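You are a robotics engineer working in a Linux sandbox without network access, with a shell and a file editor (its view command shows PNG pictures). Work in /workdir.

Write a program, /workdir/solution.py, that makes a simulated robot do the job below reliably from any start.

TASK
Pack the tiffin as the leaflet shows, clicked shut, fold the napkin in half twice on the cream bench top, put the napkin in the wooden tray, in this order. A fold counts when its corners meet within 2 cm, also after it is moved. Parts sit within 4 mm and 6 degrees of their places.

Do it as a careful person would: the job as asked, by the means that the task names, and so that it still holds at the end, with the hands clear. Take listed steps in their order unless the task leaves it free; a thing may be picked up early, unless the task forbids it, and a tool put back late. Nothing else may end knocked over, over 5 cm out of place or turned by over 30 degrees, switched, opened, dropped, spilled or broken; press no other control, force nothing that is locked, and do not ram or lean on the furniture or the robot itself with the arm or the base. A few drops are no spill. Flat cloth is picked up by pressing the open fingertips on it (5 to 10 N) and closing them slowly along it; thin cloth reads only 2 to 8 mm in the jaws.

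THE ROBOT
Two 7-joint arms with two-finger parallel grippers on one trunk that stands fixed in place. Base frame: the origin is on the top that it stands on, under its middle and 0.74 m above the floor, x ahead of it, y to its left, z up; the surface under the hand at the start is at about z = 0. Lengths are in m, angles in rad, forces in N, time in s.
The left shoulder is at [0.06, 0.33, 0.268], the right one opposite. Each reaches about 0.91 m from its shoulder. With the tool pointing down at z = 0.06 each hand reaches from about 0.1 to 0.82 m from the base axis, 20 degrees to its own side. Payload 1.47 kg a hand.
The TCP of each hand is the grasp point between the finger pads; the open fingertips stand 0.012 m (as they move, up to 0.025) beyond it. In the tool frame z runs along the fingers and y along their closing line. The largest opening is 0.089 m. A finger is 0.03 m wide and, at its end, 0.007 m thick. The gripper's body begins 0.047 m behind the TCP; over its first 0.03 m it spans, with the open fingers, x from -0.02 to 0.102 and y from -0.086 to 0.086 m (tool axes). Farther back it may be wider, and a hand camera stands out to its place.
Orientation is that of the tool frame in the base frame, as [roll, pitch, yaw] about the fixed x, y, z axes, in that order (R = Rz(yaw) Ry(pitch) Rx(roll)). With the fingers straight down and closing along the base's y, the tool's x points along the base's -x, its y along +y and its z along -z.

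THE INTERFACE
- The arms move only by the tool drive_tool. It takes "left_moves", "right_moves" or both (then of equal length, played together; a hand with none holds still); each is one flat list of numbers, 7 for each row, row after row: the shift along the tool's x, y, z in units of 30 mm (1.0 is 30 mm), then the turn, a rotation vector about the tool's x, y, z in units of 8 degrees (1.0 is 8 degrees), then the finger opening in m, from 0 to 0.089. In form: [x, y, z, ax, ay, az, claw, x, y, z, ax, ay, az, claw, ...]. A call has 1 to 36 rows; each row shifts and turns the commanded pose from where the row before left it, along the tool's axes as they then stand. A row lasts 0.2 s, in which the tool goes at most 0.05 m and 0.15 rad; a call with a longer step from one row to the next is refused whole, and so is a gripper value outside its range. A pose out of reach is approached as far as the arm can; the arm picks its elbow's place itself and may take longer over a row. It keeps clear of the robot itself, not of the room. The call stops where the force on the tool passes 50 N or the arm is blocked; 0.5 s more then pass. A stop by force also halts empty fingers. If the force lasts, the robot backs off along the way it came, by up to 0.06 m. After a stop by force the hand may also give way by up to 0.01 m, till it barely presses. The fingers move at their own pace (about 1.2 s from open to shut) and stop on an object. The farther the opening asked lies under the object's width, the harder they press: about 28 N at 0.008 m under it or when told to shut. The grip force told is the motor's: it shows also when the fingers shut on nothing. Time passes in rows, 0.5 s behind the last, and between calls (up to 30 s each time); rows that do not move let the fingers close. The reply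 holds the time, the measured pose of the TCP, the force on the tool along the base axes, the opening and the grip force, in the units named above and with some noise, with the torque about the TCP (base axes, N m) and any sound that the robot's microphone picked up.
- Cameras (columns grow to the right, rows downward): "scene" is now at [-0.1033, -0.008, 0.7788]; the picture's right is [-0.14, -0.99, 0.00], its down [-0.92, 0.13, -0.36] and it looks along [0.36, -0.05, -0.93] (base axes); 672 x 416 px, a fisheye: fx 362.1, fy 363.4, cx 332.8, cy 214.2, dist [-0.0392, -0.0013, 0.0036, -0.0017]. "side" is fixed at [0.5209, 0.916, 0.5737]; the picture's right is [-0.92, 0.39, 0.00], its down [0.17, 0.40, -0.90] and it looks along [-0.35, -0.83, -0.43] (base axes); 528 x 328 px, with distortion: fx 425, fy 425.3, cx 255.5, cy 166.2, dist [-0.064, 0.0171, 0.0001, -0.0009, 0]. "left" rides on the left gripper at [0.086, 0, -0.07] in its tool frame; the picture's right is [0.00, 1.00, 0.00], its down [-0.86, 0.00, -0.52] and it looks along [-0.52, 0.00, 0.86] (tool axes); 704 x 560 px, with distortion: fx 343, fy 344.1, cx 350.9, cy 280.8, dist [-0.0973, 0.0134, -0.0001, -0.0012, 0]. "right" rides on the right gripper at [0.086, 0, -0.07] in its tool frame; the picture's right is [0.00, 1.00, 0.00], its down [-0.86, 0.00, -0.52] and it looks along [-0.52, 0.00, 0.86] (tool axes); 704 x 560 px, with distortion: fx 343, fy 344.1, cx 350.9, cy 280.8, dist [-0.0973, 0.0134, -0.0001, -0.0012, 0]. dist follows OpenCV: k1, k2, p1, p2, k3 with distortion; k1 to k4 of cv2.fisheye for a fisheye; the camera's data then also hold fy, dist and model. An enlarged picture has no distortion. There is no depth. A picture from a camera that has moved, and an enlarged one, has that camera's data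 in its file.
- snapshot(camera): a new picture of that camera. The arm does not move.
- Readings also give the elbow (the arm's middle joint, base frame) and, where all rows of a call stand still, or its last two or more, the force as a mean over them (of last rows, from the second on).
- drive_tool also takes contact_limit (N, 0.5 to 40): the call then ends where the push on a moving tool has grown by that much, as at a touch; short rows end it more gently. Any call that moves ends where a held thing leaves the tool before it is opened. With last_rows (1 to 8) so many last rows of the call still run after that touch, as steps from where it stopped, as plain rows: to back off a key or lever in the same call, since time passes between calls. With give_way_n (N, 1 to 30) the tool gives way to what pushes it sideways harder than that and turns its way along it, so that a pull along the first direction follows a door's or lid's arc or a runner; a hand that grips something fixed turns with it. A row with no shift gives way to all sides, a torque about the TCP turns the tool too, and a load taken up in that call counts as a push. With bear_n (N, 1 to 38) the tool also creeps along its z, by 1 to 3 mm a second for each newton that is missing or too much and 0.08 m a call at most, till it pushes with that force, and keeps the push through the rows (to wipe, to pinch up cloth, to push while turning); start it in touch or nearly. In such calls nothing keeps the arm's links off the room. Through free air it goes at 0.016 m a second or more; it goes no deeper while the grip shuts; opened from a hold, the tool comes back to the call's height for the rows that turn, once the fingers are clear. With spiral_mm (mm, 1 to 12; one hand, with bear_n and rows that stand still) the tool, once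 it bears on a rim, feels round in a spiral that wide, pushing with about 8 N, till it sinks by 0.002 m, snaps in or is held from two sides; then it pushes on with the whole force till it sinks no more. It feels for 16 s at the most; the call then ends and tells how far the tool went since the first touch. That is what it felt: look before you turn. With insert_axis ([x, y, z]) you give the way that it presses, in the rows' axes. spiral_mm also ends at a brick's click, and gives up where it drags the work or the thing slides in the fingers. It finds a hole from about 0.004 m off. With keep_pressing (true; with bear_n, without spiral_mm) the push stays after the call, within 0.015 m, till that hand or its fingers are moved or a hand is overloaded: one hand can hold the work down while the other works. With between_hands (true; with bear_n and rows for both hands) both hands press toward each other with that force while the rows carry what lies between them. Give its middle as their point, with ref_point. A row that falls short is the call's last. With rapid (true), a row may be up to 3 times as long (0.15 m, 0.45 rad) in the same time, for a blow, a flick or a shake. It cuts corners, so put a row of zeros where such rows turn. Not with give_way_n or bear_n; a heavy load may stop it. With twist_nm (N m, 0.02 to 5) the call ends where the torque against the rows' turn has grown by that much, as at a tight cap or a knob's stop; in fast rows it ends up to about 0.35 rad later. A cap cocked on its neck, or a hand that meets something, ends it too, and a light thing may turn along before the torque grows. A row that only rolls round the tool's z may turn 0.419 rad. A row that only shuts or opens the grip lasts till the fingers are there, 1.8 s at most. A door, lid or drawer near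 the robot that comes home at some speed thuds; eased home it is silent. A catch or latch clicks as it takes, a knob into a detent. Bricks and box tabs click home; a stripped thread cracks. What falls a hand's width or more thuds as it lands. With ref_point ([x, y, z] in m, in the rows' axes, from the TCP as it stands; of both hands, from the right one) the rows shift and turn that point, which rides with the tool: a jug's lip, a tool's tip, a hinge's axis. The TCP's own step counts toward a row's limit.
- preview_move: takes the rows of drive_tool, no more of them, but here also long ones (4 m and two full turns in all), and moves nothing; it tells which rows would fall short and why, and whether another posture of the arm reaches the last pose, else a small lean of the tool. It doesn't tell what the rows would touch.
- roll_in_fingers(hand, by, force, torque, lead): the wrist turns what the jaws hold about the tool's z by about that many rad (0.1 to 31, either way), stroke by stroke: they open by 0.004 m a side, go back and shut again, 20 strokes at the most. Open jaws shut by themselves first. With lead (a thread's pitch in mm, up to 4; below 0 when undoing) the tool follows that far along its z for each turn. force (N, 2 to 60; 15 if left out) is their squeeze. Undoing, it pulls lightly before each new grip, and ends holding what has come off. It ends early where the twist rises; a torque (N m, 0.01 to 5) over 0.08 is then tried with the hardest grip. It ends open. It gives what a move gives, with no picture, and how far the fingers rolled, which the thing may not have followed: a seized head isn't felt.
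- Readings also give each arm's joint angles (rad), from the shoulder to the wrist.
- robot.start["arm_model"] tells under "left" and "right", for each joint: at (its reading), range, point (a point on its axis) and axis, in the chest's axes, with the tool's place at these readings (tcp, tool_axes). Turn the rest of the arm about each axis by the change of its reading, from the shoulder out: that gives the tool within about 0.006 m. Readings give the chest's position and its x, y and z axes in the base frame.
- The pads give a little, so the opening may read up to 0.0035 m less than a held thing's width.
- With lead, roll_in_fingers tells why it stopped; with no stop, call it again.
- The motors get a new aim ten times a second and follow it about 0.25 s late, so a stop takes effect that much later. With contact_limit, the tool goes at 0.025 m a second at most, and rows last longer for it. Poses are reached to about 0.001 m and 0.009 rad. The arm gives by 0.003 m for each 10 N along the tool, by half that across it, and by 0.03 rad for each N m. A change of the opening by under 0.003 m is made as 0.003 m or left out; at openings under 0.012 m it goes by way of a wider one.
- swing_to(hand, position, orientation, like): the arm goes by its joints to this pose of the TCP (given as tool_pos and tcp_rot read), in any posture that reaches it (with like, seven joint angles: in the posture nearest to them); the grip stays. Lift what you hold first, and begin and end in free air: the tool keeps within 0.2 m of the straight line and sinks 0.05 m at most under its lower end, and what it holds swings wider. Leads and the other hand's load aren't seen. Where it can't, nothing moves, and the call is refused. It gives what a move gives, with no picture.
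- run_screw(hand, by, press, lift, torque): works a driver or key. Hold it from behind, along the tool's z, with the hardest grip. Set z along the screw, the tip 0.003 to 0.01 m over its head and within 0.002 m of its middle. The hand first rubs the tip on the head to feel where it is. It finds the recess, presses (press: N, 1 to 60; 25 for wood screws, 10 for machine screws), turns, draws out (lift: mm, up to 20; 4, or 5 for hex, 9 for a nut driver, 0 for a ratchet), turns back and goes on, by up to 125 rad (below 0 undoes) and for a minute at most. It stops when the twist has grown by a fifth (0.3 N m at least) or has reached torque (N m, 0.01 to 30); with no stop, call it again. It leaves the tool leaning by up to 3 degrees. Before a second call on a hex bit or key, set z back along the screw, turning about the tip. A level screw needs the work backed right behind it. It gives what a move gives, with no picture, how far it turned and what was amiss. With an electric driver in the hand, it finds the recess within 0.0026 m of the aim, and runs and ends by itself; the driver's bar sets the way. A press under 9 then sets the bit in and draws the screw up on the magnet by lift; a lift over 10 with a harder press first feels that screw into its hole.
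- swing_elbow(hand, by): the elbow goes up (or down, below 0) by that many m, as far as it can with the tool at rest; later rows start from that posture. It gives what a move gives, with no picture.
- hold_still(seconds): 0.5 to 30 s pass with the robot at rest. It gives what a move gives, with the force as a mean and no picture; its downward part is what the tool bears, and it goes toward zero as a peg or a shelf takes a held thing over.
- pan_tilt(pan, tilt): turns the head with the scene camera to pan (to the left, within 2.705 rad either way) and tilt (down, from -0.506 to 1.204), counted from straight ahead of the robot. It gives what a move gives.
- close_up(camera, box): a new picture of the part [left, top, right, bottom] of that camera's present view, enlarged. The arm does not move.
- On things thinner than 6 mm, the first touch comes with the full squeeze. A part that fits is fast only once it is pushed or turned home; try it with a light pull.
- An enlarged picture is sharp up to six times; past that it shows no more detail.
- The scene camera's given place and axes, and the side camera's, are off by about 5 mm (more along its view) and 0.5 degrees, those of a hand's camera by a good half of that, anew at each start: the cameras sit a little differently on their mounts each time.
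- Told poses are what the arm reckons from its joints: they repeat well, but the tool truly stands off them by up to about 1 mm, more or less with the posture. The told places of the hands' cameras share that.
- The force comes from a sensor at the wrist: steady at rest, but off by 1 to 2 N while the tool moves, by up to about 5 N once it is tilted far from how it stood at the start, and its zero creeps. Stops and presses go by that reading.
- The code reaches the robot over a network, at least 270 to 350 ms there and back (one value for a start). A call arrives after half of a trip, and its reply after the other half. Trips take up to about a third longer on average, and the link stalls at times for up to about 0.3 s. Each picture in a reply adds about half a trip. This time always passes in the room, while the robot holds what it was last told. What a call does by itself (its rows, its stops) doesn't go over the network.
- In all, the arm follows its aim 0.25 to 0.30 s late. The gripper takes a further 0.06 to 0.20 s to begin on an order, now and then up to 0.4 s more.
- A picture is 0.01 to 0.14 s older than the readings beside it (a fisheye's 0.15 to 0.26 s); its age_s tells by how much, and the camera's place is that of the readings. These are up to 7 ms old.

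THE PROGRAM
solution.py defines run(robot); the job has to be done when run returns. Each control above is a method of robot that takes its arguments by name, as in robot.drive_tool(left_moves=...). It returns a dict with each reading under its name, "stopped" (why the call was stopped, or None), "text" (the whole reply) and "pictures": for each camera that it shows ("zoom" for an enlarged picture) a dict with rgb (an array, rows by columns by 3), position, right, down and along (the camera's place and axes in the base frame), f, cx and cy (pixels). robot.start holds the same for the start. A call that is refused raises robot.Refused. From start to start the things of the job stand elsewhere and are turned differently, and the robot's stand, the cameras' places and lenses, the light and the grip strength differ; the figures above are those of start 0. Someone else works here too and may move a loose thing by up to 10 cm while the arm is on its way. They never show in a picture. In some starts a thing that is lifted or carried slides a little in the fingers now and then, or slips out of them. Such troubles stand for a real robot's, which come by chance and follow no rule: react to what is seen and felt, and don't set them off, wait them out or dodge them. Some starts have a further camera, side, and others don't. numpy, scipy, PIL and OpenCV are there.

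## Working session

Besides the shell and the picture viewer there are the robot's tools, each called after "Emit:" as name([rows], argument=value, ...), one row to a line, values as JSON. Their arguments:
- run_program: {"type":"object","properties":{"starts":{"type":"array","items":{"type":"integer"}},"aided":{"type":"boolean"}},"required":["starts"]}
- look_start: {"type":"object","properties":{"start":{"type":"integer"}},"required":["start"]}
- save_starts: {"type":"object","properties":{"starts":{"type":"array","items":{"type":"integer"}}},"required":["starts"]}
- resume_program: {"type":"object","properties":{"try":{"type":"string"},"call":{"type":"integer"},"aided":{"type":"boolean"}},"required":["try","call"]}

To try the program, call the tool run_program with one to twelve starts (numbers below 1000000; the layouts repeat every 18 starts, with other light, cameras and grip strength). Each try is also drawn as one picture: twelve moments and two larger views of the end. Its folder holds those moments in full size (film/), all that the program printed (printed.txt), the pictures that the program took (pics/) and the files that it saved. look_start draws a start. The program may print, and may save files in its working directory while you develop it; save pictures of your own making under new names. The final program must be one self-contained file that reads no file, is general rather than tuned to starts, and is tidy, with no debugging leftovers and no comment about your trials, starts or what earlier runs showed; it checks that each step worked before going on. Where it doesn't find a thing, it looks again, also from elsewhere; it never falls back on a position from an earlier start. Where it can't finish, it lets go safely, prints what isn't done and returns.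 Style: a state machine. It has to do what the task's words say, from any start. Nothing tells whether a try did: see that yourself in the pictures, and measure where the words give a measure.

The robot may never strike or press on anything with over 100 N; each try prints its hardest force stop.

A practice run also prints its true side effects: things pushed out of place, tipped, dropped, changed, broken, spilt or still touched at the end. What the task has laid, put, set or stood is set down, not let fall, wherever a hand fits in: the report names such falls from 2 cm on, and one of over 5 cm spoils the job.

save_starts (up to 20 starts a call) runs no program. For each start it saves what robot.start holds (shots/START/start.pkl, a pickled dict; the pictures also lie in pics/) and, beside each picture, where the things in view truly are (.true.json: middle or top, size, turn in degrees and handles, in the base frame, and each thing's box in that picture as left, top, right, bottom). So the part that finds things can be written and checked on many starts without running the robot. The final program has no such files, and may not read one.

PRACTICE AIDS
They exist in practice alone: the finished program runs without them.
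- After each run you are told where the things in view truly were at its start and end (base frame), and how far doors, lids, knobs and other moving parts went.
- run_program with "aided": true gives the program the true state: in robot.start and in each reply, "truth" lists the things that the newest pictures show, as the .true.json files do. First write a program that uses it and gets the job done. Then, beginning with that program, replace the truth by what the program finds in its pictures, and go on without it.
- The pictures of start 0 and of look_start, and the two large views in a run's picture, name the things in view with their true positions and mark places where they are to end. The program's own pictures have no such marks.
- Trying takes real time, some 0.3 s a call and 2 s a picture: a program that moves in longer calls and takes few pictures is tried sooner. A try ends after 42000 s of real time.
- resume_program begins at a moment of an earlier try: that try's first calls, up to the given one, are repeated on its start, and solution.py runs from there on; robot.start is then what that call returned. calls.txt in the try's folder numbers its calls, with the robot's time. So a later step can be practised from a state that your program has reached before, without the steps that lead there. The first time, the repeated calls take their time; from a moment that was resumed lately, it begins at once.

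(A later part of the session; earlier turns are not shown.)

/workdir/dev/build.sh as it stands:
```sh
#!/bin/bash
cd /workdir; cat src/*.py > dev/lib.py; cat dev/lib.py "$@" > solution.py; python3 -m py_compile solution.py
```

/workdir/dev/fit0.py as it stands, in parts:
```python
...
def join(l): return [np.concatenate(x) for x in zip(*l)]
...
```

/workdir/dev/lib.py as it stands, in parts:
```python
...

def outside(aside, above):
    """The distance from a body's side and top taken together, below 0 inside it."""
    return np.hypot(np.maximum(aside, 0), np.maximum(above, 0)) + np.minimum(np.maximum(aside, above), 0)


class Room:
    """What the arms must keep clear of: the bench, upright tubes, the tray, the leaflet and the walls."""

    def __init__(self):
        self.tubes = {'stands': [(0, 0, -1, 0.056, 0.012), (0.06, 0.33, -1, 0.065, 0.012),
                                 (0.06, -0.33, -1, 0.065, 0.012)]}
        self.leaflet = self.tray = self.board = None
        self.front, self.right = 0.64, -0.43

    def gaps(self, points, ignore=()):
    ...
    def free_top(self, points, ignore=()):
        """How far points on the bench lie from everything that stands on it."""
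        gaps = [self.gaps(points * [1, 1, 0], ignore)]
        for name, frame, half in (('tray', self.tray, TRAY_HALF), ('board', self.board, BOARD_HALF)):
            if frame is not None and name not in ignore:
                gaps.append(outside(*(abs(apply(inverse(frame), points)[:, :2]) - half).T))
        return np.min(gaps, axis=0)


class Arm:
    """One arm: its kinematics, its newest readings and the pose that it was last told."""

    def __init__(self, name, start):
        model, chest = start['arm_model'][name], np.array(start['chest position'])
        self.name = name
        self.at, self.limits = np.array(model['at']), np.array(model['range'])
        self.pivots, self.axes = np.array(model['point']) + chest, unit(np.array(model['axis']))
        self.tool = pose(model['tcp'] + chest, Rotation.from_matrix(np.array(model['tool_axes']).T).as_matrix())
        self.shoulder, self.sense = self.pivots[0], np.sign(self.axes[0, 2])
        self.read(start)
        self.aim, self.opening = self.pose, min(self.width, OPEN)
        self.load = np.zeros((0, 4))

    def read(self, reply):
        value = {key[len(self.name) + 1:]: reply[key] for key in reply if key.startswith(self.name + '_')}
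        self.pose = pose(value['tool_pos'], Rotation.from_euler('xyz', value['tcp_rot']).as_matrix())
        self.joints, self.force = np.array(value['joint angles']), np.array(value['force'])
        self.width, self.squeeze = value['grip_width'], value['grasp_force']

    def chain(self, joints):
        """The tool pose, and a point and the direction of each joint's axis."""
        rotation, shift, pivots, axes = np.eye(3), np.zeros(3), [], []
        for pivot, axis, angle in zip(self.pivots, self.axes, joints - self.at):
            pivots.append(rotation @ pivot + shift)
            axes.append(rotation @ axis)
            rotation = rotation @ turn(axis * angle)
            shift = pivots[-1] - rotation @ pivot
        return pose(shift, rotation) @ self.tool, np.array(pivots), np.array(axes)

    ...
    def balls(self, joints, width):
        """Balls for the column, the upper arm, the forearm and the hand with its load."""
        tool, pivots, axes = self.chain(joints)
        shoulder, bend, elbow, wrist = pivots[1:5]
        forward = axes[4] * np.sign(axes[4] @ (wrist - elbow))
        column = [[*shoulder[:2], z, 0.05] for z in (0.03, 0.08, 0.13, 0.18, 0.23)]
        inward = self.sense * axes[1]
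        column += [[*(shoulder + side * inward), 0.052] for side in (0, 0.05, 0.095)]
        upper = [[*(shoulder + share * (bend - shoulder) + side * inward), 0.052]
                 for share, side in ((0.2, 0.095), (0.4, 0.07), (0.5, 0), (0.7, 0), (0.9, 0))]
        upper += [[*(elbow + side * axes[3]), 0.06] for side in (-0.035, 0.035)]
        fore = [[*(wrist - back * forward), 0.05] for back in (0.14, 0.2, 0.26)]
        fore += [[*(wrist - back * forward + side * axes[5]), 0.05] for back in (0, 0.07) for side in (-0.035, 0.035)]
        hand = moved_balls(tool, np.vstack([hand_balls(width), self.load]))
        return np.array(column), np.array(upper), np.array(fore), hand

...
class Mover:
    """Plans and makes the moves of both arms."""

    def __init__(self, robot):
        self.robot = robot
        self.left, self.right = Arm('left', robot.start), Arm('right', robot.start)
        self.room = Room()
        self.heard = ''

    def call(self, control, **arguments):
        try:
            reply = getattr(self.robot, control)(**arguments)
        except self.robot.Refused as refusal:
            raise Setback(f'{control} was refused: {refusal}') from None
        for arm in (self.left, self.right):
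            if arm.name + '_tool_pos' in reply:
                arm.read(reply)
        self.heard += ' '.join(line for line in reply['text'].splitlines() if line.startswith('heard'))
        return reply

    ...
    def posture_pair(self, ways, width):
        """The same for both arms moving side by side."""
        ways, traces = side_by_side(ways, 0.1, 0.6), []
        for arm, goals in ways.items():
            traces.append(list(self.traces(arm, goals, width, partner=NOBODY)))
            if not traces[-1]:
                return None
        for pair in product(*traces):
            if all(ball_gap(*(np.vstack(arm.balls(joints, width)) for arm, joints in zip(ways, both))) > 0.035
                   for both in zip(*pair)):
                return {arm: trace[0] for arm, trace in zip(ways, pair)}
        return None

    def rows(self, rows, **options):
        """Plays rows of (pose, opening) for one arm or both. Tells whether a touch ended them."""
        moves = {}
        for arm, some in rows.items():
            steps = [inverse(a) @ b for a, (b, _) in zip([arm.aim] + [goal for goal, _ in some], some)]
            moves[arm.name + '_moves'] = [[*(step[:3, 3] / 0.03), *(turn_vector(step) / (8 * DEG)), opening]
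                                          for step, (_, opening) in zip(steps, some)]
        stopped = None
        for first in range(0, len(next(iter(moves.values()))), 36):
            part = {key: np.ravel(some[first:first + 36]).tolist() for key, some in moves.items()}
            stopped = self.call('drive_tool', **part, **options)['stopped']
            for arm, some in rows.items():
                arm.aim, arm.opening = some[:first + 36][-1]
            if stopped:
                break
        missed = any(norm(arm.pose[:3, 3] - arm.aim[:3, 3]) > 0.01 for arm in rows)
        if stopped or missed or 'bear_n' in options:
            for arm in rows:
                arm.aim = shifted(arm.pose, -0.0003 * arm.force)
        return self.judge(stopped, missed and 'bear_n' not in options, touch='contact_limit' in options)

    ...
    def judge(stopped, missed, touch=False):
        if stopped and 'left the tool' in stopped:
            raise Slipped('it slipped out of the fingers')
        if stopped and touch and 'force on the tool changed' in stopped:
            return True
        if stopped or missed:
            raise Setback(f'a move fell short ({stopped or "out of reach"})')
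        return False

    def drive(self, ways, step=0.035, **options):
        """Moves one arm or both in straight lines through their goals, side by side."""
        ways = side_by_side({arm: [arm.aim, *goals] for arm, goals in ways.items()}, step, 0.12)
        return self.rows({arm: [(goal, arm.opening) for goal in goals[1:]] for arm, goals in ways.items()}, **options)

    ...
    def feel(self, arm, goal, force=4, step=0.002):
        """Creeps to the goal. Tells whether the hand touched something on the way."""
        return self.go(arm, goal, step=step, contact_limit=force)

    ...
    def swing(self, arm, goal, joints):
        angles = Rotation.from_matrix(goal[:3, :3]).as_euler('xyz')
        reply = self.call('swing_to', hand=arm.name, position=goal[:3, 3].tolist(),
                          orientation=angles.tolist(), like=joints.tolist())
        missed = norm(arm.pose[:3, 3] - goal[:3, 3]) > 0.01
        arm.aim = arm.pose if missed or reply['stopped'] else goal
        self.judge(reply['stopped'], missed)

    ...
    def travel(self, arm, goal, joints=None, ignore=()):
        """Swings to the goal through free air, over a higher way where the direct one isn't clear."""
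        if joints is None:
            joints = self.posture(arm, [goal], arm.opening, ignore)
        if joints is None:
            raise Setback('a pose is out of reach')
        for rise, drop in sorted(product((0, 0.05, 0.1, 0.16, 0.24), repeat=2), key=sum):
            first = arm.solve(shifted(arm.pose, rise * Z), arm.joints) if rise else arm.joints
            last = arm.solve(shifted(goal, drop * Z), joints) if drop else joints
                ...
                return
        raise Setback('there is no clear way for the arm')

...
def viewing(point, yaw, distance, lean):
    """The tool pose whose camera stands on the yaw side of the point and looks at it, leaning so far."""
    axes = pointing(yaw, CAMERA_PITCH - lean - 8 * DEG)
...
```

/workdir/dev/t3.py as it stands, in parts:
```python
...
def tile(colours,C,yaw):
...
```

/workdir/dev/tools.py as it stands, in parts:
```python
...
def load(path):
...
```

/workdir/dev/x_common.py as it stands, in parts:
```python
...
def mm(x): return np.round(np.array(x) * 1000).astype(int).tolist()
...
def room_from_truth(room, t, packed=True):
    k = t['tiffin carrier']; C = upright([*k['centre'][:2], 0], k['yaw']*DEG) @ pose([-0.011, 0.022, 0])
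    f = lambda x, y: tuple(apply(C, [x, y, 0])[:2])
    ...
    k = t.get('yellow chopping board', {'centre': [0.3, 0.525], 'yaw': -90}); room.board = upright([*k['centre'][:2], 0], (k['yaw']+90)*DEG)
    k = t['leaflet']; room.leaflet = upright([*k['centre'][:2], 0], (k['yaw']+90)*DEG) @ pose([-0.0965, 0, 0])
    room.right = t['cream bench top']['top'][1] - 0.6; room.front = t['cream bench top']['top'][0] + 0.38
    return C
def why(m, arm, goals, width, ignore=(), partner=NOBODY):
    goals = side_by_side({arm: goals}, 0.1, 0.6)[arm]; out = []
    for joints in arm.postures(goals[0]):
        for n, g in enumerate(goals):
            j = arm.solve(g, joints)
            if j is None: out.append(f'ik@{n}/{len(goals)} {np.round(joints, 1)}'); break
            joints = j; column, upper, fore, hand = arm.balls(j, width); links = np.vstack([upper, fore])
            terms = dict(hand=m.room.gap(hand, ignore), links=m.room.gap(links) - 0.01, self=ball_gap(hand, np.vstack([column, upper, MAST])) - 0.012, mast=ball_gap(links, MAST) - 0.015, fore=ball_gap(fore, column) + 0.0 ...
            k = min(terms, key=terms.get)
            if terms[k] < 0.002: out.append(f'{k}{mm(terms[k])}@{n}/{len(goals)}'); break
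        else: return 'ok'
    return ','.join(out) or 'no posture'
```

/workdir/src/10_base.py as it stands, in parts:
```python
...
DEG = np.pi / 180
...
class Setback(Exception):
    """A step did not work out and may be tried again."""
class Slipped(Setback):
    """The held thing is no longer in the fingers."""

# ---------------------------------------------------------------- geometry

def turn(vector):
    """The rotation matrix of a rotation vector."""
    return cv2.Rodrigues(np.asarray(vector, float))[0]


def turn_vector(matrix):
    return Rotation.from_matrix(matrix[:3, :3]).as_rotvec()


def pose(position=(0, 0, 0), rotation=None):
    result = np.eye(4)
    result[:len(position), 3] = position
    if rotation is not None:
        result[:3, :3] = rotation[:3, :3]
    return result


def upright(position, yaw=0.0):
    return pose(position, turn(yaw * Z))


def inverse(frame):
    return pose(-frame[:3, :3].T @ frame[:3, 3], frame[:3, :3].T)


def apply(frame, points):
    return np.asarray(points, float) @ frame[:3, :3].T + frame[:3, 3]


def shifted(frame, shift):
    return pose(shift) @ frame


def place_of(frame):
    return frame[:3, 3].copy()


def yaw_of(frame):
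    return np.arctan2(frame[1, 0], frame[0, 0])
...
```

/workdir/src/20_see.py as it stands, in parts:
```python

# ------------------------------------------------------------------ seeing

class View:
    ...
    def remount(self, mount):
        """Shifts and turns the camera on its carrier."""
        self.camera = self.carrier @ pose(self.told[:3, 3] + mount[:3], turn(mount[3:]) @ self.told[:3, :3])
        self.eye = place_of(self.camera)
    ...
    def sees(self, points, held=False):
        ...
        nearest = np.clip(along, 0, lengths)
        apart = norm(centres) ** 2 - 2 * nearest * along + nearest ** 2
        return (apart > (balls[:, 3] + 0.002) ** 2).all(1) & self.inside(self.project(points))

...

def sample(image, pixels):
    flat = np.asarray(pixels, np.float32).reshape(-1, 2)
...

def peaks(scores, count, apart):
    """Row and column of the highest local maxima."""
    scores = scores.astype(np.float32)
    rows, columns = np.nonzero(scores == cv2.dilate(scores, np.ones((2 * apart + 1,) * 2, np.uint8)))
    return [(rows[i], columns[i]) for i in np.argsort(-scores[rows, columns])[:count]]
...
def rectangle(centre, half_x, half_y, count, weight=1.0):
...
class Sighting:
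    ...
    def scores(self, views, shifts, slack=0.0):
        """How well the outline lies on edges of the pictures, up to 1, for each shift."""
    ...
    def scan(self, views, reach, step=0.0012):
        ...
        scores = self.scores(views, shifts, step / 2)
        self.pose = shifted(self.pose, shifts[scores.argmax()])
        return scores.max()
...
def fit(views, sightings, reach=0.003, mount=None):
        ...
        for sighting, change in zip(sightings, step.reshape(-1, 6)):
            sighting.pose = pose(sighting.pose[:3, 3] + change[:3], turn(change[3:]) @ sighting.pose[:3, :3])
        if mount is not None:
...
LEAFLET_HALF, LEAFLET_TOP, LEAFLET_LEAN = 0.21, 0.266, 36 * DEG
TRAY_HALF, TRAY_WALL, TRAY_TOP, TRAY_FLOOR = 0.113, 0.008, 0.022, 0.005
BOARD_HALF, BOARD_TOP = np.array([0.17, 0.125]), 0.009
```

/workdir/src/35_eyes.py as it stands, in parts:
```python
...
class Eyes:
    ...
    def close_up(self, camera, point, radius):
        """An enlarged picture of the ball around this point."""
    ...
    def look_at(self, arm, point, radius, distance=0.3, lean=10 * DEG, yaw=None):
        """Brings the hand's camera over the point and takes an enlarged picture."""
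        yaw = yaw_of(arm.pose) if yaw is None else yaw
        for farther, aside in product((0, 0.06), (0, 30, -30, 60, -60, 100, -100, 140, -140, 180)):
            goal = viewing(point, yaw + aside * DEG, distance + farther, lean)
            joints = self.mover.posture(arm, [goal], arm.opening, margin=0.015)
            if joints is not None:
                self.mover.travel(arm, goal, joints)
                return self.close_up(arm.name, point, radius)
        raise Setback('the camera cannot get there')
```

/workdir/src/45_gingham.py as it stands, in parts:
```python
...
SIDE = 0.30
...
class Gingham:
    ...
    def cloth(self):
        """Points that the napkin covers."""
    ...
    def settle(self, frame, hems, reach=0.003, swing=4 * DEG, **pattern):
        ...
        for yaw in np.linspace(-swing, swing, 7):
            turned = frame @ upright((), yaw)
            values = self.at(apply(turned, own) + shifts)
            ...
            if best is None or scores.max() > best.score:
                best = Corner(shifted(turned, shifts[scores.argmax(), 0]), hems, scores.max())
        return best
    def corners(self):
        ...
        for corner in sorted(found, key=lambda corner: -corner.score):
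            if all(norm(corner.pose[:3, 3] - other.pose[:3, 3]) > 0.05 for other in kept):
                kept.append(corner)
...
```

```bash
cd /workdir; python3 - <<'E'
p='/workdir/src/10_base.py'; s=open(p).read()
a=s.index('# ------'); 
s=s[:a]+'''# ---------------------------------------------------------------- geometry
# These functions take single values or whole arrays of them.

def norm(vectors):
    return np.sqrt(np.einsum('...i,...i', vectors, vectors))


def unit(vectors):
    return vectors / (norm(vectors)[..., None] + 1e-12)


def vector(x, y, z=0.0):
    return np.stack(np.broadcast_arrays(x, y, z), -1).astype(float)


def towards(yaw):
    return vector(np.cos(yaw), np.sin(yaw))


def heading(direction):
    return np.arctan2(direction[..., 1], direction[..., 0])


def wrap(angle):
    return (angle + np.pi) % (2 * np.pi) - np.pi


def shift(offset):
    offset = np.asarray(offset, float)
    frame = np.tile(np.eye(4), offset.shape[:-1] + (1, 1))
    frame[..., :offset.shape[-1], 3] = offset
    return frame


def turn(axis, angle):
    cross = np.zeros(np.shape(axis)[:-1] + (4, 4))
    cross[..., [2, 0, 1], [1, 2, 0]], cross[..., [1, 2, 0], [2, 0, 1]] = axis, -axis
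    angle = np.asarray(angle)[..., None, None]
    return np.eye(4) + np.sin(angle) * cross + (1 - np.cos(angle)) * (cross @ cross)


def spin(rotation_vector):
    return turn(unit(rotation_vector), norm(rotation_vector))


def spin_of(frame):
    return Rotation.from_matrix(frame[..., :3, :3].reshape(-1, 3, 3)).as_rotvec().reshape(frame.shape[:-2] + (3,))


def pose(position, axes):
    frame = shift(position)
    frame[:3, :3] = axes
    return frame


def upright(position, yaw):
    return shift(position) @ turn(Z, yaw)


def place_of(frame):
    return frame[..., :3, 3].copy()


def yaw_of(frame):
    return heading(frame[..., :3, 0])


def turn_of(frame):
    return shift(-place_of(frame)) @ frame


def inverse(frame):
    return turn_of(frame).swapaxes(-1, -2) @ shift(-place_of(frame))


def apply(frame, points):
    points = np.asarray(points, float) @ frame[..., :3, :3].swapaxes(-1, -2)
    return points + (place_of(frame)[..., None, :] if points.ndim == frame.ndim else place_of(frame))


def raised(frame, height):
    return shift(vector(0, 0, height)) @ frame


def apart(first, second):
    return norm(place_of(first) - place_of(second))


def blend(first, last, share):
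    step = inverse(first) @ last
    return first @ shift(share * place_of(step)) @ spin(share * spin_of(step))


def pointing(yaw, pitch=0.0):
    """Fingers down, camera on the yaw side; with pitch the fingers lean to that side."""
    return turn(Z, yaw) @ turn(X, np.pi) @ turn(Y, pitch)


def finger_length(width):
    """How far the fingertips stand beyond the TCP at this opening."""
    return 0.0255 - 2.6 * (width - 0.018) ** 2


def by_tips(frame, width):
    """The tool pose that has the middle of its fingertips in this frame."""
    return frame @ shift(vector(0, 0, -finger_length(width)))
'''
open(p,'w').write(s)

p='/workdir/src/20_see.py'; s=open(p).read()
s=s.replace("self.carrier @ pose(self.told[:3, 3] + mount[:3], turn(mount[3:]) @ self.told[:3, :3])","self.carrier @ nudged(self.told, mount)")
s=s.replace("self.pose = shifted(self.pose, shifts[scores.argmax()])","self.pose = shift(shifts[scores.argmax()]) @ self.pose")
s=s.replace("sighting.pose = pose(sighting.pose[:3, 3] + change[:3], turn(change[3:]) @ sighting.pose[:3, :3])","sighting.pose = nudged(sighting.pose, change)")
s=s.replace("def sample(image","""def nudged(frame, change):
    return shift(place_of(frame) + change[:3]) @ spin(change[3:]) @ turn_of(frame)


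def sample(image""")
s=s.replace("""        apart = norm(centres) ** 2 - 2 * nearest * along + nearest ** 2
        return (apart >""","""        aside = norm(centres) ** 2 - 2 * nearest * along + nearest ** 2
        return (aside >""")
s=s.replace("def peaks(scores, count, apart)","def peaks(scores, count, spacing)").replace("(2 * apart + 1,)","(2 * spacing + 1,)")
open(p,'w').write(s)

p='/workdir/src/45_gingham.py'; s=open(p).read()
s=s.replace("frame @ upright((), yaw)","frame @ turn(Z, yaw)").replace("shifted(turned, shifts[scores.argmax(), 0])","shift(shifts[scores.argmax(), 0]) @ turned").replace("norm(corner.pose[:3, 3] - other.pose[:3, 3])","apart(corner.pose, other.pose)")
open(p,'w').write(s)
E
cat > src/30_move.py <<'E'

# ------------------------------------------------------------------ moving

OPEN = 0.089
CAMERA = np.array([0.086, 0.0, -0.07])
CAMERA_PITCH = 31 * DEG
REST = {'left': shift((0.33, 0.48, 0.38)) @ pointing(30 * DEG, 15 * DEG),
        'right': shift((0.32, -0.31, 0.39)) @ pointing(0, 15 * DEG)}

# Bodies are filled with balls: rows of x, y, z and radius.
NOBODY = np.array([[0, 0, 9.0, 0]])
MAST = np.array([[0, 0, 0.03, 0.055], [0, 0, 0.08, 0.04], [0.055, 0, 0.085, 0.03]]
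                + [[-0.22 * (z - 0.08), 0, z, 0.025] for z in np.arange(0.12, 0.7, 0.04)])
PALM = np.array([[0, y, -0.071, 0.024] for y in (-0.03, 0, 0.03)]
                + [[0, y, -0.1, 0.03] for y in (-0.023, 0.023)]
                + [[0, y, -0.132, 0.036] for y in (-0.015, 0.015)]
                + [[0.088, 0, -0.073, 0.021], [0.058, 0, -0.1, 0.013], [-0.045, 0, -0.1, 0.018],
                   [-0.045, 0, -0.125, 0.018], [0, 0, -0.17, 0.043], [0, 0, -0.21, 0.046], [0, 0, -0.255, 0.05]])


def hand_balls(width):
    tip, half = finger_length(width), width / 2
    finger = [[x, half + 0.0035, tip - 0.0035, 0.0035] for x in (-0.006, 0.006)]
    finger += [[x, half + 0.005, tip - back, 0.005] for x in (-0.01, 0, 0.01) for back in (0.014, 0.024)]
    finger += [[x, half + 0.007, tip - 0.038, 0.008] for x in (-0.008, 0.008)]
    finger += [[0, half + 0.012, tip - 0.058, 0.015], [0, 0.8 * half + 0.03, tip - 0.07, 0.014],
               [0, 0.6 * half + 0.046, tip - 0.082, 0.014]]
    return np.vstack([finger, np.array(finger) * [1, -1, 1, 1], PALM])


def balls_at(centres, radii):
    return np.concatenate([centres, np.broadcast_to(radii, centres.shape[:-1])[..., None]], -1)


def moved_balls(frame, balls):
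    return balls_at(apply(frame, balls[:, :3]), balls[:, 3])


def joined(*bodies):
    return np.concatenate(bodies, -2)


def ball_gap(first, second):
    a, b = first[..., :3], second[..., :3]
    squares = norm(a)[..., None] ** 2 + norm(b)[..., None, :] ** 2 - 2 * a @ b.swapaxes(-1, -2)
    return (np.sqrt(abs(squares)) - first[..., 3:] - second[..., None, :, 3]).min((-1, -2))


def in_pieces(ways, step, angle):
    """Ways, which are lists of poses, cut alike into short, straight pieces."""
    ways = [np.broadcast_arrays(*way) for way in ways]
    fine = [[way[0]] for way in ways]
    for goals in list(zip(*ways))[1:]:
        starts = [way[-1] for way in fine]
        count = max(max(apart(a, b).max() / step, norm(spin_of(inverse(a) @ b)).max() / angle)
                    for a, b in zip(starts, goals))
        for way, start, goal in zip(fine, starts, goals):
            way += [blend(start, goal, share) for share in np.linspace(0, 1, int(count) + 2)[1:]]
    return fine


def outside(aside, above):
    """The distance from a body's side and top taken together, below 0 inside it."""
    return np.hypot(np.maximum(aside, 0), np.maximum(above, 0)) + np.minimum(np.maximum(aside, above), 0)


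def local(frame, points):
    return np.moveaxis(apply(inverse(frame), points), -1, 0)


class Room:
    """What the arms must keep clear of: the bench, upright tubes, the tray, the leaflet and the walls."""

    def __init__(self):
        self.tubes = {'stands': [(0, 0, -1, 0.056, 0.012), (0.06, 0.33, -1, 0.065, 0.012),
                                 (0.06, -0.33, -1, 0.065, 0.012)]}
        self.leaflet = self.tray = self.board = None
        self.front, self.right = 0.64, -0.43

    def gaps(self, points, ignore=()):
        gaps = [self.front - points[..., 0], points[..., 1] - self.right]
        for x, y, inner, outer, top in (tube for name in self.tubes if name not in ignore for tube in self.tubes[name]):
            away = np.hypot(points[..., 0] - x, points[..., 1] - y)
            gaps.append(outside(np.maximum(away - outer, inner - away), points[..., 2] - top))
        if self.tray is not None and 'tray' not in ignore:
            x, y, z = local(self.tray, points)
            beyond = outside(abs(x) - TRAY_HALF, abs(y) - TRAY_HALF)
            gaps.append(outside(np.maximum(beyond, -beyond - TRAY_WALL), z - TRAY_TOP))
        if self.leaflet is not None:
            x, y, z = local(self.leaflet, points)
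            before = z * np.sin(LEAFLET_LEAN) - x * np.cos(LEAFLET_LEAN)
            gaps.append(np.max([before, abs(y) - LEAFLET_HALF, z - LEAFLET_TOP], axis=0))
        return np.min(gaps, axis=0)

    def gap(self, balls, ignore=()):
        over_bench = np.where(balls[..., 3] < 0.012, 1.0, balls[..., 2] - BOARD_TOP)
        return (np.minimum(self.gaps(balls[..., :3], ignore), over_bench) - balls[..., 3]).min(-1)

    def free_top(self, points, ignore=()):
        """How far points on the bench lie from everything that stands on it."""
        gaps = [self.gaps(points * [1, 1, 0], ignore)]
        for name, frame, half in (('tray', self.tray, (TRAY_HALF, TRAY_HALF)), ('board', self.board, BOARD_HALF)):
            if frame is not None and name not in ignore:
                x, y, _ = local(frame, points)
                gaps.append(outside(abs(x) - half[0], abs(y) - half[1]))
        return np.min(gaps, axis=0)


class Arm:
    """One arm: its kinematics, its newest readings and the pose that it was last told."""

    def __init__(self, name, start):
        model, chest = start['arm_model'][name], np.array(start['chest position'])
        self.name = name
        self.at, self.limits = np.array(model['at']), np.array(model['range']) + [0.1, -0.1]
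        self.pivots, self.axes = np.array(model['point']) + chest, unit(np.array(model['axis']))
        self.tool = pose(model['tcp'] + chest, Rotation.from_matrix(np.array(model['tool_axes']).T).as_matrix())
        self.shoulder, self.sense = self.pivots[0], np.sign(self.axes[0, 2])
        self.read(start)
        self.aim, self.opening = self.pose, min(self.width, OPEN)
        self.load = np.zeros((0, 4))

    def read(self, reply):
        value = {key[len(self.name) + 1:]: reply[key] for key in reply if key.startswith(self.name + '_')}
        self.pose = pose(value['tool_pos'], Rotation.from_euler('xyz', value['tcp_rot']).as_matrix())
        self.joints, self.force = np.array(value['joint angles']), np.array(value['force'])
        self.width = value['grip_width']

    def chain(self, joints):
        """The tool pose, and a point and the direction of each joint's axis."""
        turns = turn(self.axes, joints - self.at)
        turns[..., :3, 3] = self.pivots - np.einsum('...ij,...j', turns[..., :3, :3], self.pivots)
        for i in range(1, 7):
            turns[..., i, :, :] = turns[..., i - 1, :, :] @ turns[..., i, :, :]
        pivots, axes = (np.einsum('...ij,...j', turns[..., :3, :3], some) for some in (self.pivots, self.axes))
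        return turns[..., 6, :, :] @ self.tool, pivots + place_of(turns), axes

    def solve(self, goals, seeds):
        """Joint angles near the seeds for a row of goals, and which of them reach their goal."""
        joints, missed, busy = seeds.copy(), np.ones(len(seeds)), np.arange(len(seeds))
        for count in range(30):
            tool, pivots, axes = self.chain(joints[busy])
            error = np.c_[place_of(goals[busy]) - place_of(tool), 0.3 * spin_of(goals[busy] @ inverse(tool))]
            effects = np.concatenate([np.cross(axes, place_of(tool)[:, None] - pivots), 0.3 * axes], -1)
            pull = 0.5 * (seeds - joints)[busy] * np.eye(7)[2] * (count < 10)
            wanted = error - np.einsum('nj,nji->ni', pull, effects)
            weights = np.linalg.solve(effects.swapaxes(1, 2) @ effects + 1e-4 * np.eye(6), wanted[..., None])
            step = pull + (effects @ weights)[..., 0]
            size, missed[busy] = abs(step).max(1), norm(error)
            joints[busy] = np.clip(joints[busy] + step / np.maximum(1, 2 * size[:, None]), *self.limits.T)
            busy = busy[size > 0.004]
            if not len(busy):
                break
        return joints, missed < 0.002

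    def seeds(self, goals, swing):
        """Rough joint angles for a row of goals, with the elbow swung aside so far."""
        wrists = apply(goals, -0.2 * Z) - self.shoulder
        near = norm(wrists[:, :2]) < 0.27
        seeds = np.array([0, 0, 0, 2.0, 0, 1.1, 0]) + np.outer(near, [0, -0.5, 0, 0.6, 0, 0, 0])
        seeds[:, 2] = swing * (0.6 + 0.3 * near)
        seeds[:, 0] = self.sense * heading(wrists) - seeds[:, 2]
        seeds[:, 6] = np.clip(self.sense * yaw_of(inverse(self.chain(seeds)[0]) @ goals), -2.8, 2.8)
        return seeds

    def balls(self, joints, width):
        """Balls for the column, the upper arm, the forearm and the hand with its load."""
        tool, pivots, axes = self.chain(joints)
        (shoulder, bend, elbow, wrist), axes = np.moveaxis(pivots, -2, 0)[1:5], np.moveaxis(axes, -2, 0)
        forward, inward = axes[4] * np.sign((axes[4] * (wrist - elbow)).sum(-1, keepdims=True)), self.sense * axes[1]
        column = [shoulder * [1, 1, 0] + z * Z for z in (0.03, 0.08, 0.13, 0.18, 0.23)]
        column += [shoulder + side * inward for side in (0, 0.05, 0.095)]
        upper = [shoulder + share * (bend - shoulder) + side * inward
                 for share, side in ((0.2, 0.095), (0.4, 0.07), (0.5, 0), (0.7, 0), (0.9, 0))]
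        upper += [elbow + side * axes[3] for side in (-0.035, 0.035)]
        fore = [wrist - back * forward for back in (0.14, 0.2, 0.26)]
        fore += [wrist - back * forward + side * axes[5] for back in (0, 0.07) for side in (-0.035, 0.035)]
        return (balls_at(np.stack(column, -2), 0.051), balls_at(np.stack(upper, -2), [0.052] * 5 + [0.06] * 2),
                balls_at(np.stack(fore, -2), 0.05), moved_balls(tool, np.vstack([hand_balls(width), self.load])))

    def body(self, joints=None, width=None):
        return joined(*(self.balls(self.joints, self.width) if joints is None else self.balls(joints, width)))


class Mover:
    """Plans and makes the moves of both arms."""

    def __init__(self, robot):
        self.robot = robot
        self.arms = self.left, self.right = Arm('left', robot.start), Arm('right', robot.start)
        self.room = Room()
        self.heard = ''

    def call(self, control, **arguments):
        try:
            reply = getattr(self.robot, control)(**arguments)
        except self.robot.Refused as refusal:
            raise Setback(f'{control} was refused: {refusal}') from None
        for arm in self.arms:
            if arm.name + '_tool_pos' in reply:
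                arm.read(reply)
        self.heard += ' '.join(line for line in reply['text'].splitlines() if line.startswith('heard'))
        return reply

    def other(self, arm):
        return self.right if arm is self.left else self.left

    def gap(self, arm, joints, width, ignore, partner):
        """The least clearance of the arm in these postures; its hand may come closer than its links."""
        column, upper, fore, hand = arm.balls(joints, width)
        links = joined(upper, fore)
        return np.min([self.room.gap(hand, ignore), self.room.gap(links) - 0.01,
                       ball_gap(hand, joined(column, upper)) - 0.012, ball_gap(hand, MAST) - 0.012,
                       ball_gap(links, MAST) - 0.015, ball_gap(fore, column) + 0.01,
                       ball_gap(joined(links, hand), partner) - 0.03], axis=0)

    def trace(self, arm, way, width, ignore=(), partner=None, enough=0.015):
        """Follows a way whose poses are rows of choices. Gives each choice's clearance and joint angles."""
        way = np.array(way).reshape(len(way), -1, 4, 4)
        partner = self.other(arm).body() if partner is None else partner
        best, traces = np.full(way.shape[1], -1.0), np.zeros(way.shape[:2] + (7,))
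        for swing in (0, 1, -1):
            gaps, joints = np.where(best < enough, 1.0, -1.0), np.zeros_like(traces)
            for i, goals in enumerate(way):
                live = gaps > np.maximum(best, 0)
                if not live.any():
                    break
                seeds = joints[i - 1, live] if i else arm.seeds(goals[live], swing)
                joints[i, live], reached = arm.solve(goals[live], seeds)
                found = np.where(reached, self.gap(arm, joints[i, live], width, ignore, partner), -1)
                gaps[live] = np.minimum(gaps[live], found)
            better = gaps > np.where(best > 0, best + 0.003, 0)
            best[better], traces[:, better] = gaps[better], joints[:, better]
        return best, traces

    def plan(self, arm, way, width, ignore=(), partner=None):
        """For each choice of way: its clearance, below 0 where there is none, and the posture to begin in."""
        gaps, traces = self.trace(arm, in_pieces([way], 0.08, 0.5)[0], width, ignore, partner)
        return gaps, traces[0]

    def plan_both(self, ways, width):
        """The same for both arms moving side by side."""
        gaps, traces = zip(*(self.trace(arm, way, width, partner=NOBODY)
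                             for arm, way in zip(self.arms, in_pieces(ways, 0.1, 0.6))))
        gaps = np.minimum(*gaps)
        live = gaps > 0
        for left, right in zip(*traces):
            between = ball_gap(self.left.body(left[live], width), self.right.body(right[live], width))
            gaps[live] = np.minimum(gaps[live], between - 0.03)
        return gaps, np.stack([trace[0] for trace in traces], 1)

    def rows(self, rows, **options):
        """Plays rows of (pose, opening) for one arm or both. Tells whether a touch ended them."""
        moves = {}
        for arm, some in rows.items():
            goals = np.array([arm.aim] + [goal for goal, _ in some])
            steps = inverse(goals[:-1]) @ goals[1:]
            moves[arm.name + '_moves'] = np.c_[place_of(steps) / 0.03, spin_of(steps) / (8 * DEG),
                                               [opening for _, opening in some]]
        stopped = None
        for first in range(0, len(next(iter(moves.values()))), 36):
            part = {key: some[first:first + 36].ravel().tolist() for key, some in moves.items()}
            stopped = self.call('drive_tool', **part, **options)['stopped']
            for arm, some in rows.items():
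                arm.aim, arm.opening = some[:first + 36][-1]
            if stopped:
                break
        missed = any(apart(arm.pose, arm.aim) > 0.01 for arm in rows)
        if stopped or missed or 'bear_n' in options:
            for arm in rows:
                arm.aim = shift(-0.0003 * arm.force) @ arm.pose
        return self.judge(stopped, missed and 'bear_n' not in options, touch='contact_limit' in options)

    @staticmethod
    def judge(stopped, missed, touch=False):
        if stopped and 'left the tool' in stopped:
            raise Slipped('it slipped out of the fingers')
        if stopped and touch and 'force on the tool changed' in stopped:
            return True
        if stopped or missed:
            raise Setback(f'a move fell short ({stopped or "out of reach"})')
        return False

    def drive(self, ways, step=0.035, **options):
        """Moves one arm or both in straight lines through their goals, side by side."""
        fine = in_pieces([[arm.aim, *way] for arm, way in ways.items()], step, 0.12)
        return self.rows({arm: [(goal, arm.opening) for goal in way[1:]] for arm, way in zip(ways, fine)}, **options)

    def go(self, arm, *goals, **options):
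        return self.drive({arm: goals}, **options)

    def lift(self, arm, height, **options):
        return self.go(arm, raised(arm.aim, height), **options)

    def feel(self, arm, goal, force=4, step=0.002):
        """Creeps to the goal. Tells whether the hand touched something on the way."""
        return self.go(arm, goal, step=step, contact_limit=force)

    def grip(self, arm, opening):
        if opening != arm.opening:
            self.rows({arm: [(arm.aim, opening)] * 2})

    def swing(self, arm, goal, joints):
        angles = Rotation.from_matrix(goal[:3, :3]).as_euler('xyz')
        reply = self.call('swing_to', hand=arm.name, position=goal[:3, 3].tolist(),
                          orientation=angles.tolist(), like=joints.tolist())
        missed = apart(arm.pose, goal) > 0.01
        arm.aim = arm.pose if missed or reply['stopped'] else goal
        self.judge(reply['stopped'], missed)

    def swing_stops(self, arm, first, last, ignore):
        """The postures at which to split a swing so that it keeps near its line; None if it isn't clear."""
        count = int(abs(last - first).max() / 0.07) + 3
        way = np.linspace(first, last, count)
        margins = np.minimum(0.003 * np.minimum(np.arange(count), np.arange(count)[::-1]), 0.015)
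        if (self.gap(arm, way, arm.opening, ignore, self.other(arm).body()) < margins)[1:-1].any():
            return None
        tools = place_of(arm.chain(way)[0])
        bulge = norm(np.cross(tools - tools[0], unit(tools[-1] - tools[0]))).max()
        sag = min(tools[0, 2], tools[-1, 2]) - tools[:, 2].min()
        return np.linspace(first, last, int(max(bulge / 0.12, sag / 0.03)) + 2)[1:-1]

    def travel(self, arm, goal, joints=None, ignore=()):
        """Swings to the goal through free air, over a higher way where the direct one isn't clear."""
        if joints is None:
            (gap,), (joints,) = self.plan(arm, [goal], arm.opening, ignore)
            if gap <= 0:
                raise Setback('a pose is out of reach')
        heights = np.array([0, 0.05, 0.1, 0.16, 0.24])
        firsts, can_rise = arm.solve(raised(arm.pose, heights), np.tile(arm.joints, (5, 1)))
        lasts, can_drop = arm.solve(raised(goal, heights), np.tile(joints, (5, 1)))
        can_rise[0] = True
        for rise, drop in sorted(product(*map(np.flatnonzero, (can_rise, can_drop))), key=sum):
            stops = self.swing_stops(arm, firsts[rise], lasts[drop], ignore)
            if stops is not None:
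                if rise:
                    self.lift(arm, heights[rise])
                for stop in stops:
                    self.swing(arm, arm.chain(stop)[0], stop)
                self.swing(arm, raised(goal, heights[drop]), lasts[drop])
                if drop:
                    self.go(arm, goal)
                return
        raise Setback('there is no clear way for the arm')

    def rest(self, arm):
        if apart(arm.pose, REST[arm.name]) > 0.01:
            self.travel(arm, REST[arm.name])

    def resting_body(self, arm):
        goals = REST[arm.name][None]
        return arm.body(arm.solve(goals, arm.seeds(goals, 0))[0][0], OPEN)


def viewing(point, yaw, distance, lean):
    """The tool pose whose camera stands on the yaw side of the point and looks at it, leaning so far."""
    eye = upright(point, yaw) @ shift(vector(distance * np.sin(lean), 0, distance * np.cos(lean)))
    return eye @ pointing(0, CAMERA_PITCH - lean - 8 * DEG) @ shift(-CAMERA)
E
python3 - <<'E'
p='/workdir/src/35_eyes.py'; s=open(p).read()
a=s.index("        yaw = yaw_of(arm.pose) if")
s=s[:a]+'''        yaw = yaw_of(arm.pose) if yaw is None else yaw
        farther, aside = choices((0, 0.06), np.arange(-180, 180, 20) * DEG)
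        goals = viewing(point, yaw + aside, distance + farther, lean)
        gaps, postures = self.mover.plan(arm, [goals], arm.opening)
        best = best_of(gaps, np.minimum(gaps, 0.02) - 0.01 * abs(aside) - 0.2 * farther, 'the camera cannot get there')
        self.mover.travel(arm, goals[best], postures[best])
        return self.close_up(arm.name, point, radius)
'''
open(p,'w').write(s)
p='/workdir/src/30_move.py'; s=open(p).read()
s=s.replace('''def outside(aside''','''def choices(*values):
    """Every combination of the values, as one flat array for each of them."""
    return [some.ravel() for some in np.meshgrid(*values, indexing='ij')]


def best_of(gaps, merits, complaint):
    """The number of the choice with the most merit among those that have clearance."""
    if not (gaps > 0).any():
        raise Setback(complaint)
    return np.where(gaps > 0, merits, -np.inf).argmax()


def outside(aside''',1)
open(p,'w').write(s)
p='/workdir/dev/x_common.py'; s=open(p).read()
s=s.replace("pose([-0.011, 0.022, 0])","shift([-0.011, 0.022, 0])").replace("pose([-0.0965, 0, 0])","shift([-0.0965, 0, 0])")
s=s[:s.index('def why')]+'''def why(m, arm, goals, width, ignore=(), partner=NOBODY):
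    goals = in_pieces([goals], 0.1, 0.6)[0]; out = []
    for swing in (0, 1, -1):
        joints = arm.seeds(goals[0][None], swing)
        for n, g in enumerate(goals):
            joints, ok = arm.solve(g[None], joints)
            if not ok[0]: out.append(f'ik@{n}/{len(goals)} {np.round(joints[0], 1)}'); break
            column, upper, fore, hand = arm.balls(joints[0], width); links = np.vstack([upper, fore])
            terms = dict(hand=m.room.gap(hand, ignore), links=m.room.gap(links) - 0.01, self=ball_gap(hand, np.vstack([column, upper, MAST])) - 0.012, mast=ball_gap(links, MAST) - 0.015, fore=ball_gap(fore, column) + 0.01, partner=ball_gap(np.vstack([links, hand]), partner) - 0.03)
            k = min(terms, key=terms.get)
            if terms[k] < 0: out.append(f'{k}{mm(terms[k])}@{n}/{len(goals)}'); break
        else: return 'ok'
    return ','.join(out)
'''
open(p,'w').write(s)
E
cat > src/60_napkin.py <<'E'

# ------------------------------------------------------ folding the napkin

def jaws(pin, side, width=0.0, height=0.0, roll=0.0):
    """The tool pose with one fingertip over the pin's origin and the other one out along its x."""
    frame = raised(pin, height) @ turn(Y, roll) @ shift(vector(width / 2, 0))
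    return by_tips(frame @ pointing(side * np.pi / 2), width)


# The sheet's frame lies in the middle of the hem that is held, with x across the cloth.
CORNERS = upright((0, -SIDE / 2), 0), upright((0, SIDE / 2), -np.pi / 2)
DEPTH, INSET, NIP = 0.034, 0.02, 0.03
HANG = (-0.04, 0.29)
LAY = [(-0.035, 0.255), (0.07, 0.205), (0.15, 0.165), (0.15, 0.125), (0.12, 0.1)]
END_DEPTH, END_INSET, END_NIP = 0.034, 0.05, 0.042


def corner_pin(end, along=DEPTH, height=0.0):
    return upright(vector(along, end * (SIDE / 2 - INSET), height), np.pi)


def end_pin(end):
    return upright(vector(END_INSET, end * (SIDE / 2 - END_DEPTH)), end * np.pi / 2)


class Folder:
    """Spreads the napkin, folds it and carries it."""

    def __init__(self, mover, eyes):
        self.mover, self.eyes, self.room = mover, eyes, mover.room

    def sites(self, yaws):
        """Frames at which the once folded sheet lies on the bare bench, and the room around each."""
        outline = np.vstack([rectangle(0.075 * X, half, SIDE / 2, 7)[:, :3] for half in (0.08, 0.025)])
        x, y, yaw = choices(np.arange(0.14, 0.48, 0.015), np.arange(-0.45, 0.4, 0.015), yaws)
        frames = upright(vector(x, y), yaw)
        frames = frames[self.room.free_top(apply(frames, 0.075 * X)) > 0.075]
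        room = self.room.free_top(apply(frames, outline)).min(1)
        return frames[room > 0], room[room > 0]
E
dev/build.sh dev/x_common.py; cd dev; cat > t7.py <<'E'
from sv import *
exec(open('x_common.py').read())
class Rb: pass
for s in range(18):
    rb=Rb(); rb.start=start(s); t=truth0(s); m=Mover(rb); C=room_from_truth(m.room,t); f=Folder(m,None); t0=time.time()
    S,free=f.sites(np.arange(-170,10,10)*DEG); ok=norm(place_of(S)-t['napkin']['centre'])<0.25; S,free=S[ok],free[ok]; out=[]
    for sides in ((-1,-1),(1,1),(1,-1)):
        g,p=m.plan_both([[jaws(S@corner_pin(e,*q),sd) for q in [HANG]+LAY[2:4]+[(DEPTH,0)]] for e,sd in zip((-1,1),sides)],0.035)
        k=np.argmax(np.minimum(g+0.015,free)*(g>0)); out.append(f'{(g>0).sum():3d} {mm(S[k,:2,3])} {round(yaw_of(S[k])/DEG)} g{mm(g[k])} f{mm(free[k])}' if g[k]>0 else '-')
    print(s,len(S),' | '.join(out),round(time.time()-t0,1))
E
python3 t7.py
```

```text
0 361   1 [260, -135] -140 g1 f1 | - | - 2.3
1 716  18 [275, -105] -140 g7 f25 |   8 [275, -105] -140 g4 f25 |   6 [275, -105] -140 g4 f25 3.6
2 355  59 [290, 75] -90 g13 f30 |  41 [275, 90] -100 g10 f22 |  31 [275, 90] -100 g10 f22 2.1
3 519  74 [305, 105] -100 g21 f36 |  65 [305, 105] -100 g31 f36 |  49 [305, 105] -100 g21 f36 3.0
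4 592  21 [275, -90] -140 g17 f27 |   9 [290, -105] -140 g6 f23 |   9 [290, -105] -140 g6 f23 3.2
5 271  55 [290, 75] -90 g13 f28 |  39 [335, 75] -90 g7 f25 |  30 [335, 75] -90 g7 f25 1.7
6 601 - | - | - 3.6
7 981 142 [290, 75] -100 g31 f47 | 126 [305, 105] -110 g30 f44 | 101 [305, 105] -110 g30 f44 5.3
8 565  85 [275, 120] -90 g22 f39 |  67 [290, 105] -100 g21 f35 |  51 [290, 105] -100 g21 f35 3.1
9 792 149 [290, 75] -100 g29 f42 | 126 [305, 90] -110 g24 f37 | 100 [305, 90] -110 g24 f37 4.2
10 597  85 [290, -75] -150 g18 f30 |  56 [290, -75] -140 g8 f30 |  56 [260, -15] -160 g10 f23 3.3
11 679  33 [275, -90] -140 g17 f30 |  18 [290, -105] -140 g6 f25 |  17 [290, -105] -140 g6 f25 3.5
12 818 144 [305, -90] -150 g34 f44 |  89 [305, -90] -140 g24 f37 |  89 [305, -90] -140 g24 f37 4.2
13 989 181 [305, 90] -110 g34 f46 | 156 [305, 105] -110 g30 f43 | 126 [305, 105] -110 g30 f43 5.1
14 529  84 [290, 90] -100 g30 f31 |  65 [290, 90] -100 g21 f31 |  50 [290, 90] -100 g21 f31 3.0
15 509  52 [260, 120] -90 g18 f35 |  42 [290, 120] -90 g19 f34 |  32 [290, 120] -90 g17 f34 2.9
16 569  84 [290, 75] -100 g21 f36 |  63 [290, 75] -100 g16 f36 |  48 [290, 75] -100 g16 f36 3.3
17 367  27 [260, 135] -90 g21 f31 |  28 [260, 135] -90 g15 f31 |  17 [260, 135] -90 g15 f31 2.1
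```

```bash
cd /workdir; python3 - <<'E'
p='/workdir/src/60_napkin.py'; s=open(p).read()
s=s.replace('''# The sheet's frame''','''def eased(arm, pin):
    """The pin leaning so that the wrist comes to a handier distance from the shoulder; level on the bench."""
    point = place_of(pin)
    outward = (point - arm.shoulder) * [1, 1, 0]
    excess = norm(outward) - np.clip(norm(outward), 0.33, 0.5)
    lean = np.clip(3 * excess, -0.4, 0.5) * np.clip(point[..., 2] / 0.1, 0, 1)
    return shift(point) @ turn(np.cross(unit(outward), Z), lean) @ turn_of(pin)


# The sheet's frame''')
open(p,'w').write(s)
p='/workdir/dev/t7.py'; s=open(p).read()
s=s.replace("jaws(S@corner_pin(e,*q),sd)","jaws(eased(a,S@corner_pin(e,*q)),sd)").replace("for e,sd in zip((-1,1),sides)","for e,sd,a in zip((-1,1),sides,m.arms)").replace("range(18)","(0,6,1,4,11,5,17)")
open(p,'w').write(s)
E
dev/build.sh dev/x_common.py; cd dev; python3 t7.py
```

```text
0 361 - | - | - 2.3
6 601 - | - | - 3.7
1 716  34 [320, -75] -90 g7 f23 |   9 [275, -105] -140 g4 f25 |   6 [275, -105] -140 g4 f25 3.5
4 592  35 [275, -90] -140 g17 f27 |   8 [290, -105] -140 g6 f23 |   7 [290, -105] -140 g6 f23 3.1
11 679  51 [275, -90] -140 g17 f30 |  18 [290, -105] -140 g6 f25 |  17 [290, -105] -140 g6 f25 3.4
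5 271 - |   1 [365, 60] -100 g4 f0 | - 1.8
17 367 - | - | - 2.2
```

```bash
cd /workdir; python3 - <<'E'
p='/workdir/src/30_move.py'; s=open(p).read()
s=s.replace('''        partner = self.other(arm).body() if partner is None else partner
        best,''','''        partner = self.other(arm).body() if partner is None else partner
        partner = np.broadcast_to(partner, way.shape[:2] + partner.shape[-2:])
        best,''')
s=s.replace("self.gap(arm, joints[i, live], width, ignore, partner), -1)","self.gap(arm, joints[i, live], width, ignore, partner[i, live]), -1)")
a=s.index("        gaps, traces = zip(*(self.trace"); b=s.index("    def rows(")
s=s[:a]+'''        left_way, right_way = map(np.array, in_pieces(ways, 0.1, 0.6))
        gaps, left = self.trace(self.left, left_way, width, partner=NOBODY)
        live, right = gaps > 0, np.zeros_like(left)
        both, right[:, live] = self.trace(self.right, right_way[:, live], width,
                                          partner=self.left.body(left[:, live], width))
        gaps[live] = np.minimum(gaps[live], both)
        return gaps, np.stack([left[0], right[0]], 1)

'''+s[b:]
s=s.replace("way = np.array(way).reshape(len(way), -1, 4, 4)","way = np.array([goals if goals.ndim == 3 else goals[None] for goals in way])")
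open(p,'w').write(s)
p='/workdir/src/60_napkin.py'; s=open(p).read()
s=s.replace("""    excess = norm(outward) - np.clip(norm(outward), 0.33, 0.5)
    lean = np.clip(3 * excess, -0.4, 0.5) *""","""    lean = np.clip(3 * (norm(outward) - 0.45), 0, 0.5) *""")
open(p,'w').write(s)
E
dev/build.sh dev/x_common.py; cd dev; cat >> t7.py <<'E'
    if s in (0,6):
      for yaw in (-140,-120,-90,-60):
        ks=np.flatnonzero(abs(yaw_of(S)/DEG-yaw)<1)
        if not len(ks): continue
        k=ks[free[ks].argmax()]; W=[[jaws(eased(a,S[k]@corner_pin(e,*q)),-1) for q in [HANG]+LAY[2:4]+[(DEPTH,0)]] for e,a in zip((-1,1),m.arms)]
        print('    ',mm(S[k,:2,3]),yaw,mm(free[k]),[why(m,a,w,0.035)[:70] for a,w in zip(m.arms,W)])
E
python3 t7.py
```

```text
0 361 127 [305, -195] -90 g15 f26 |  90 [305, -210] -130 g10 f26 | 105 [305, -195] -90 g12 f26 2.4
     [260, -180] -140 29 ['ok', 'ok']
     [335, -225] -120 23 ['ok', 'ok']
     [305, -195] -90 26 ['ok', 'ok']
     [245, -210] -60 5 ['ok', 'hand-25@6/7,hand-25@6/7,hand-25@6/7']
6 601 109 [305, -210] -130 g9 f26 |  85 [305, -210] -130 g9 f26 |  91 [305, -210] -130 g9 f26 3.6
     [320, -255] -140 29 ['hand-3@6/7,hand-3@6/7,hand-3@6/7', 'ok']
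     [320, -210] -120 22 ['ok', 'ok']
     [305, -195] -90 18 ['ok', 'ok']
     [260, -225] -60 12 ['ok', 'hand-7@6/7,hand-7@6/7,hand-7@6/7']
1 716 277 [275, -105] -100 g30 f48 | 186 [275, -105] -100 g30 f48 | 193 [275, -105] -100 g30 f48 3.6
4 592 267 [260, -90] -100 g33 f48 | 186 [275, -105] -100 g30 f48 | 186 [275, -105] -100 g31 f48 4.4
11 679 279 [275, -105] -100 g30 f43 | 187 [275, -105] -100 g30 f43 | 199 [275, -105] -100 g30 f43 4.4
5 271  41 [290, 75] -90 g13 f28 |  27 [320, 75] -90 g1 f26 |  25 [320, 75] -90 g1 f26 2.4
17 367  18 [260, 135] -90 g21 f31 |  23 [260, 135] -90 g15 f31 |  12 [260, 135] -90 g15 f31 2.5
```

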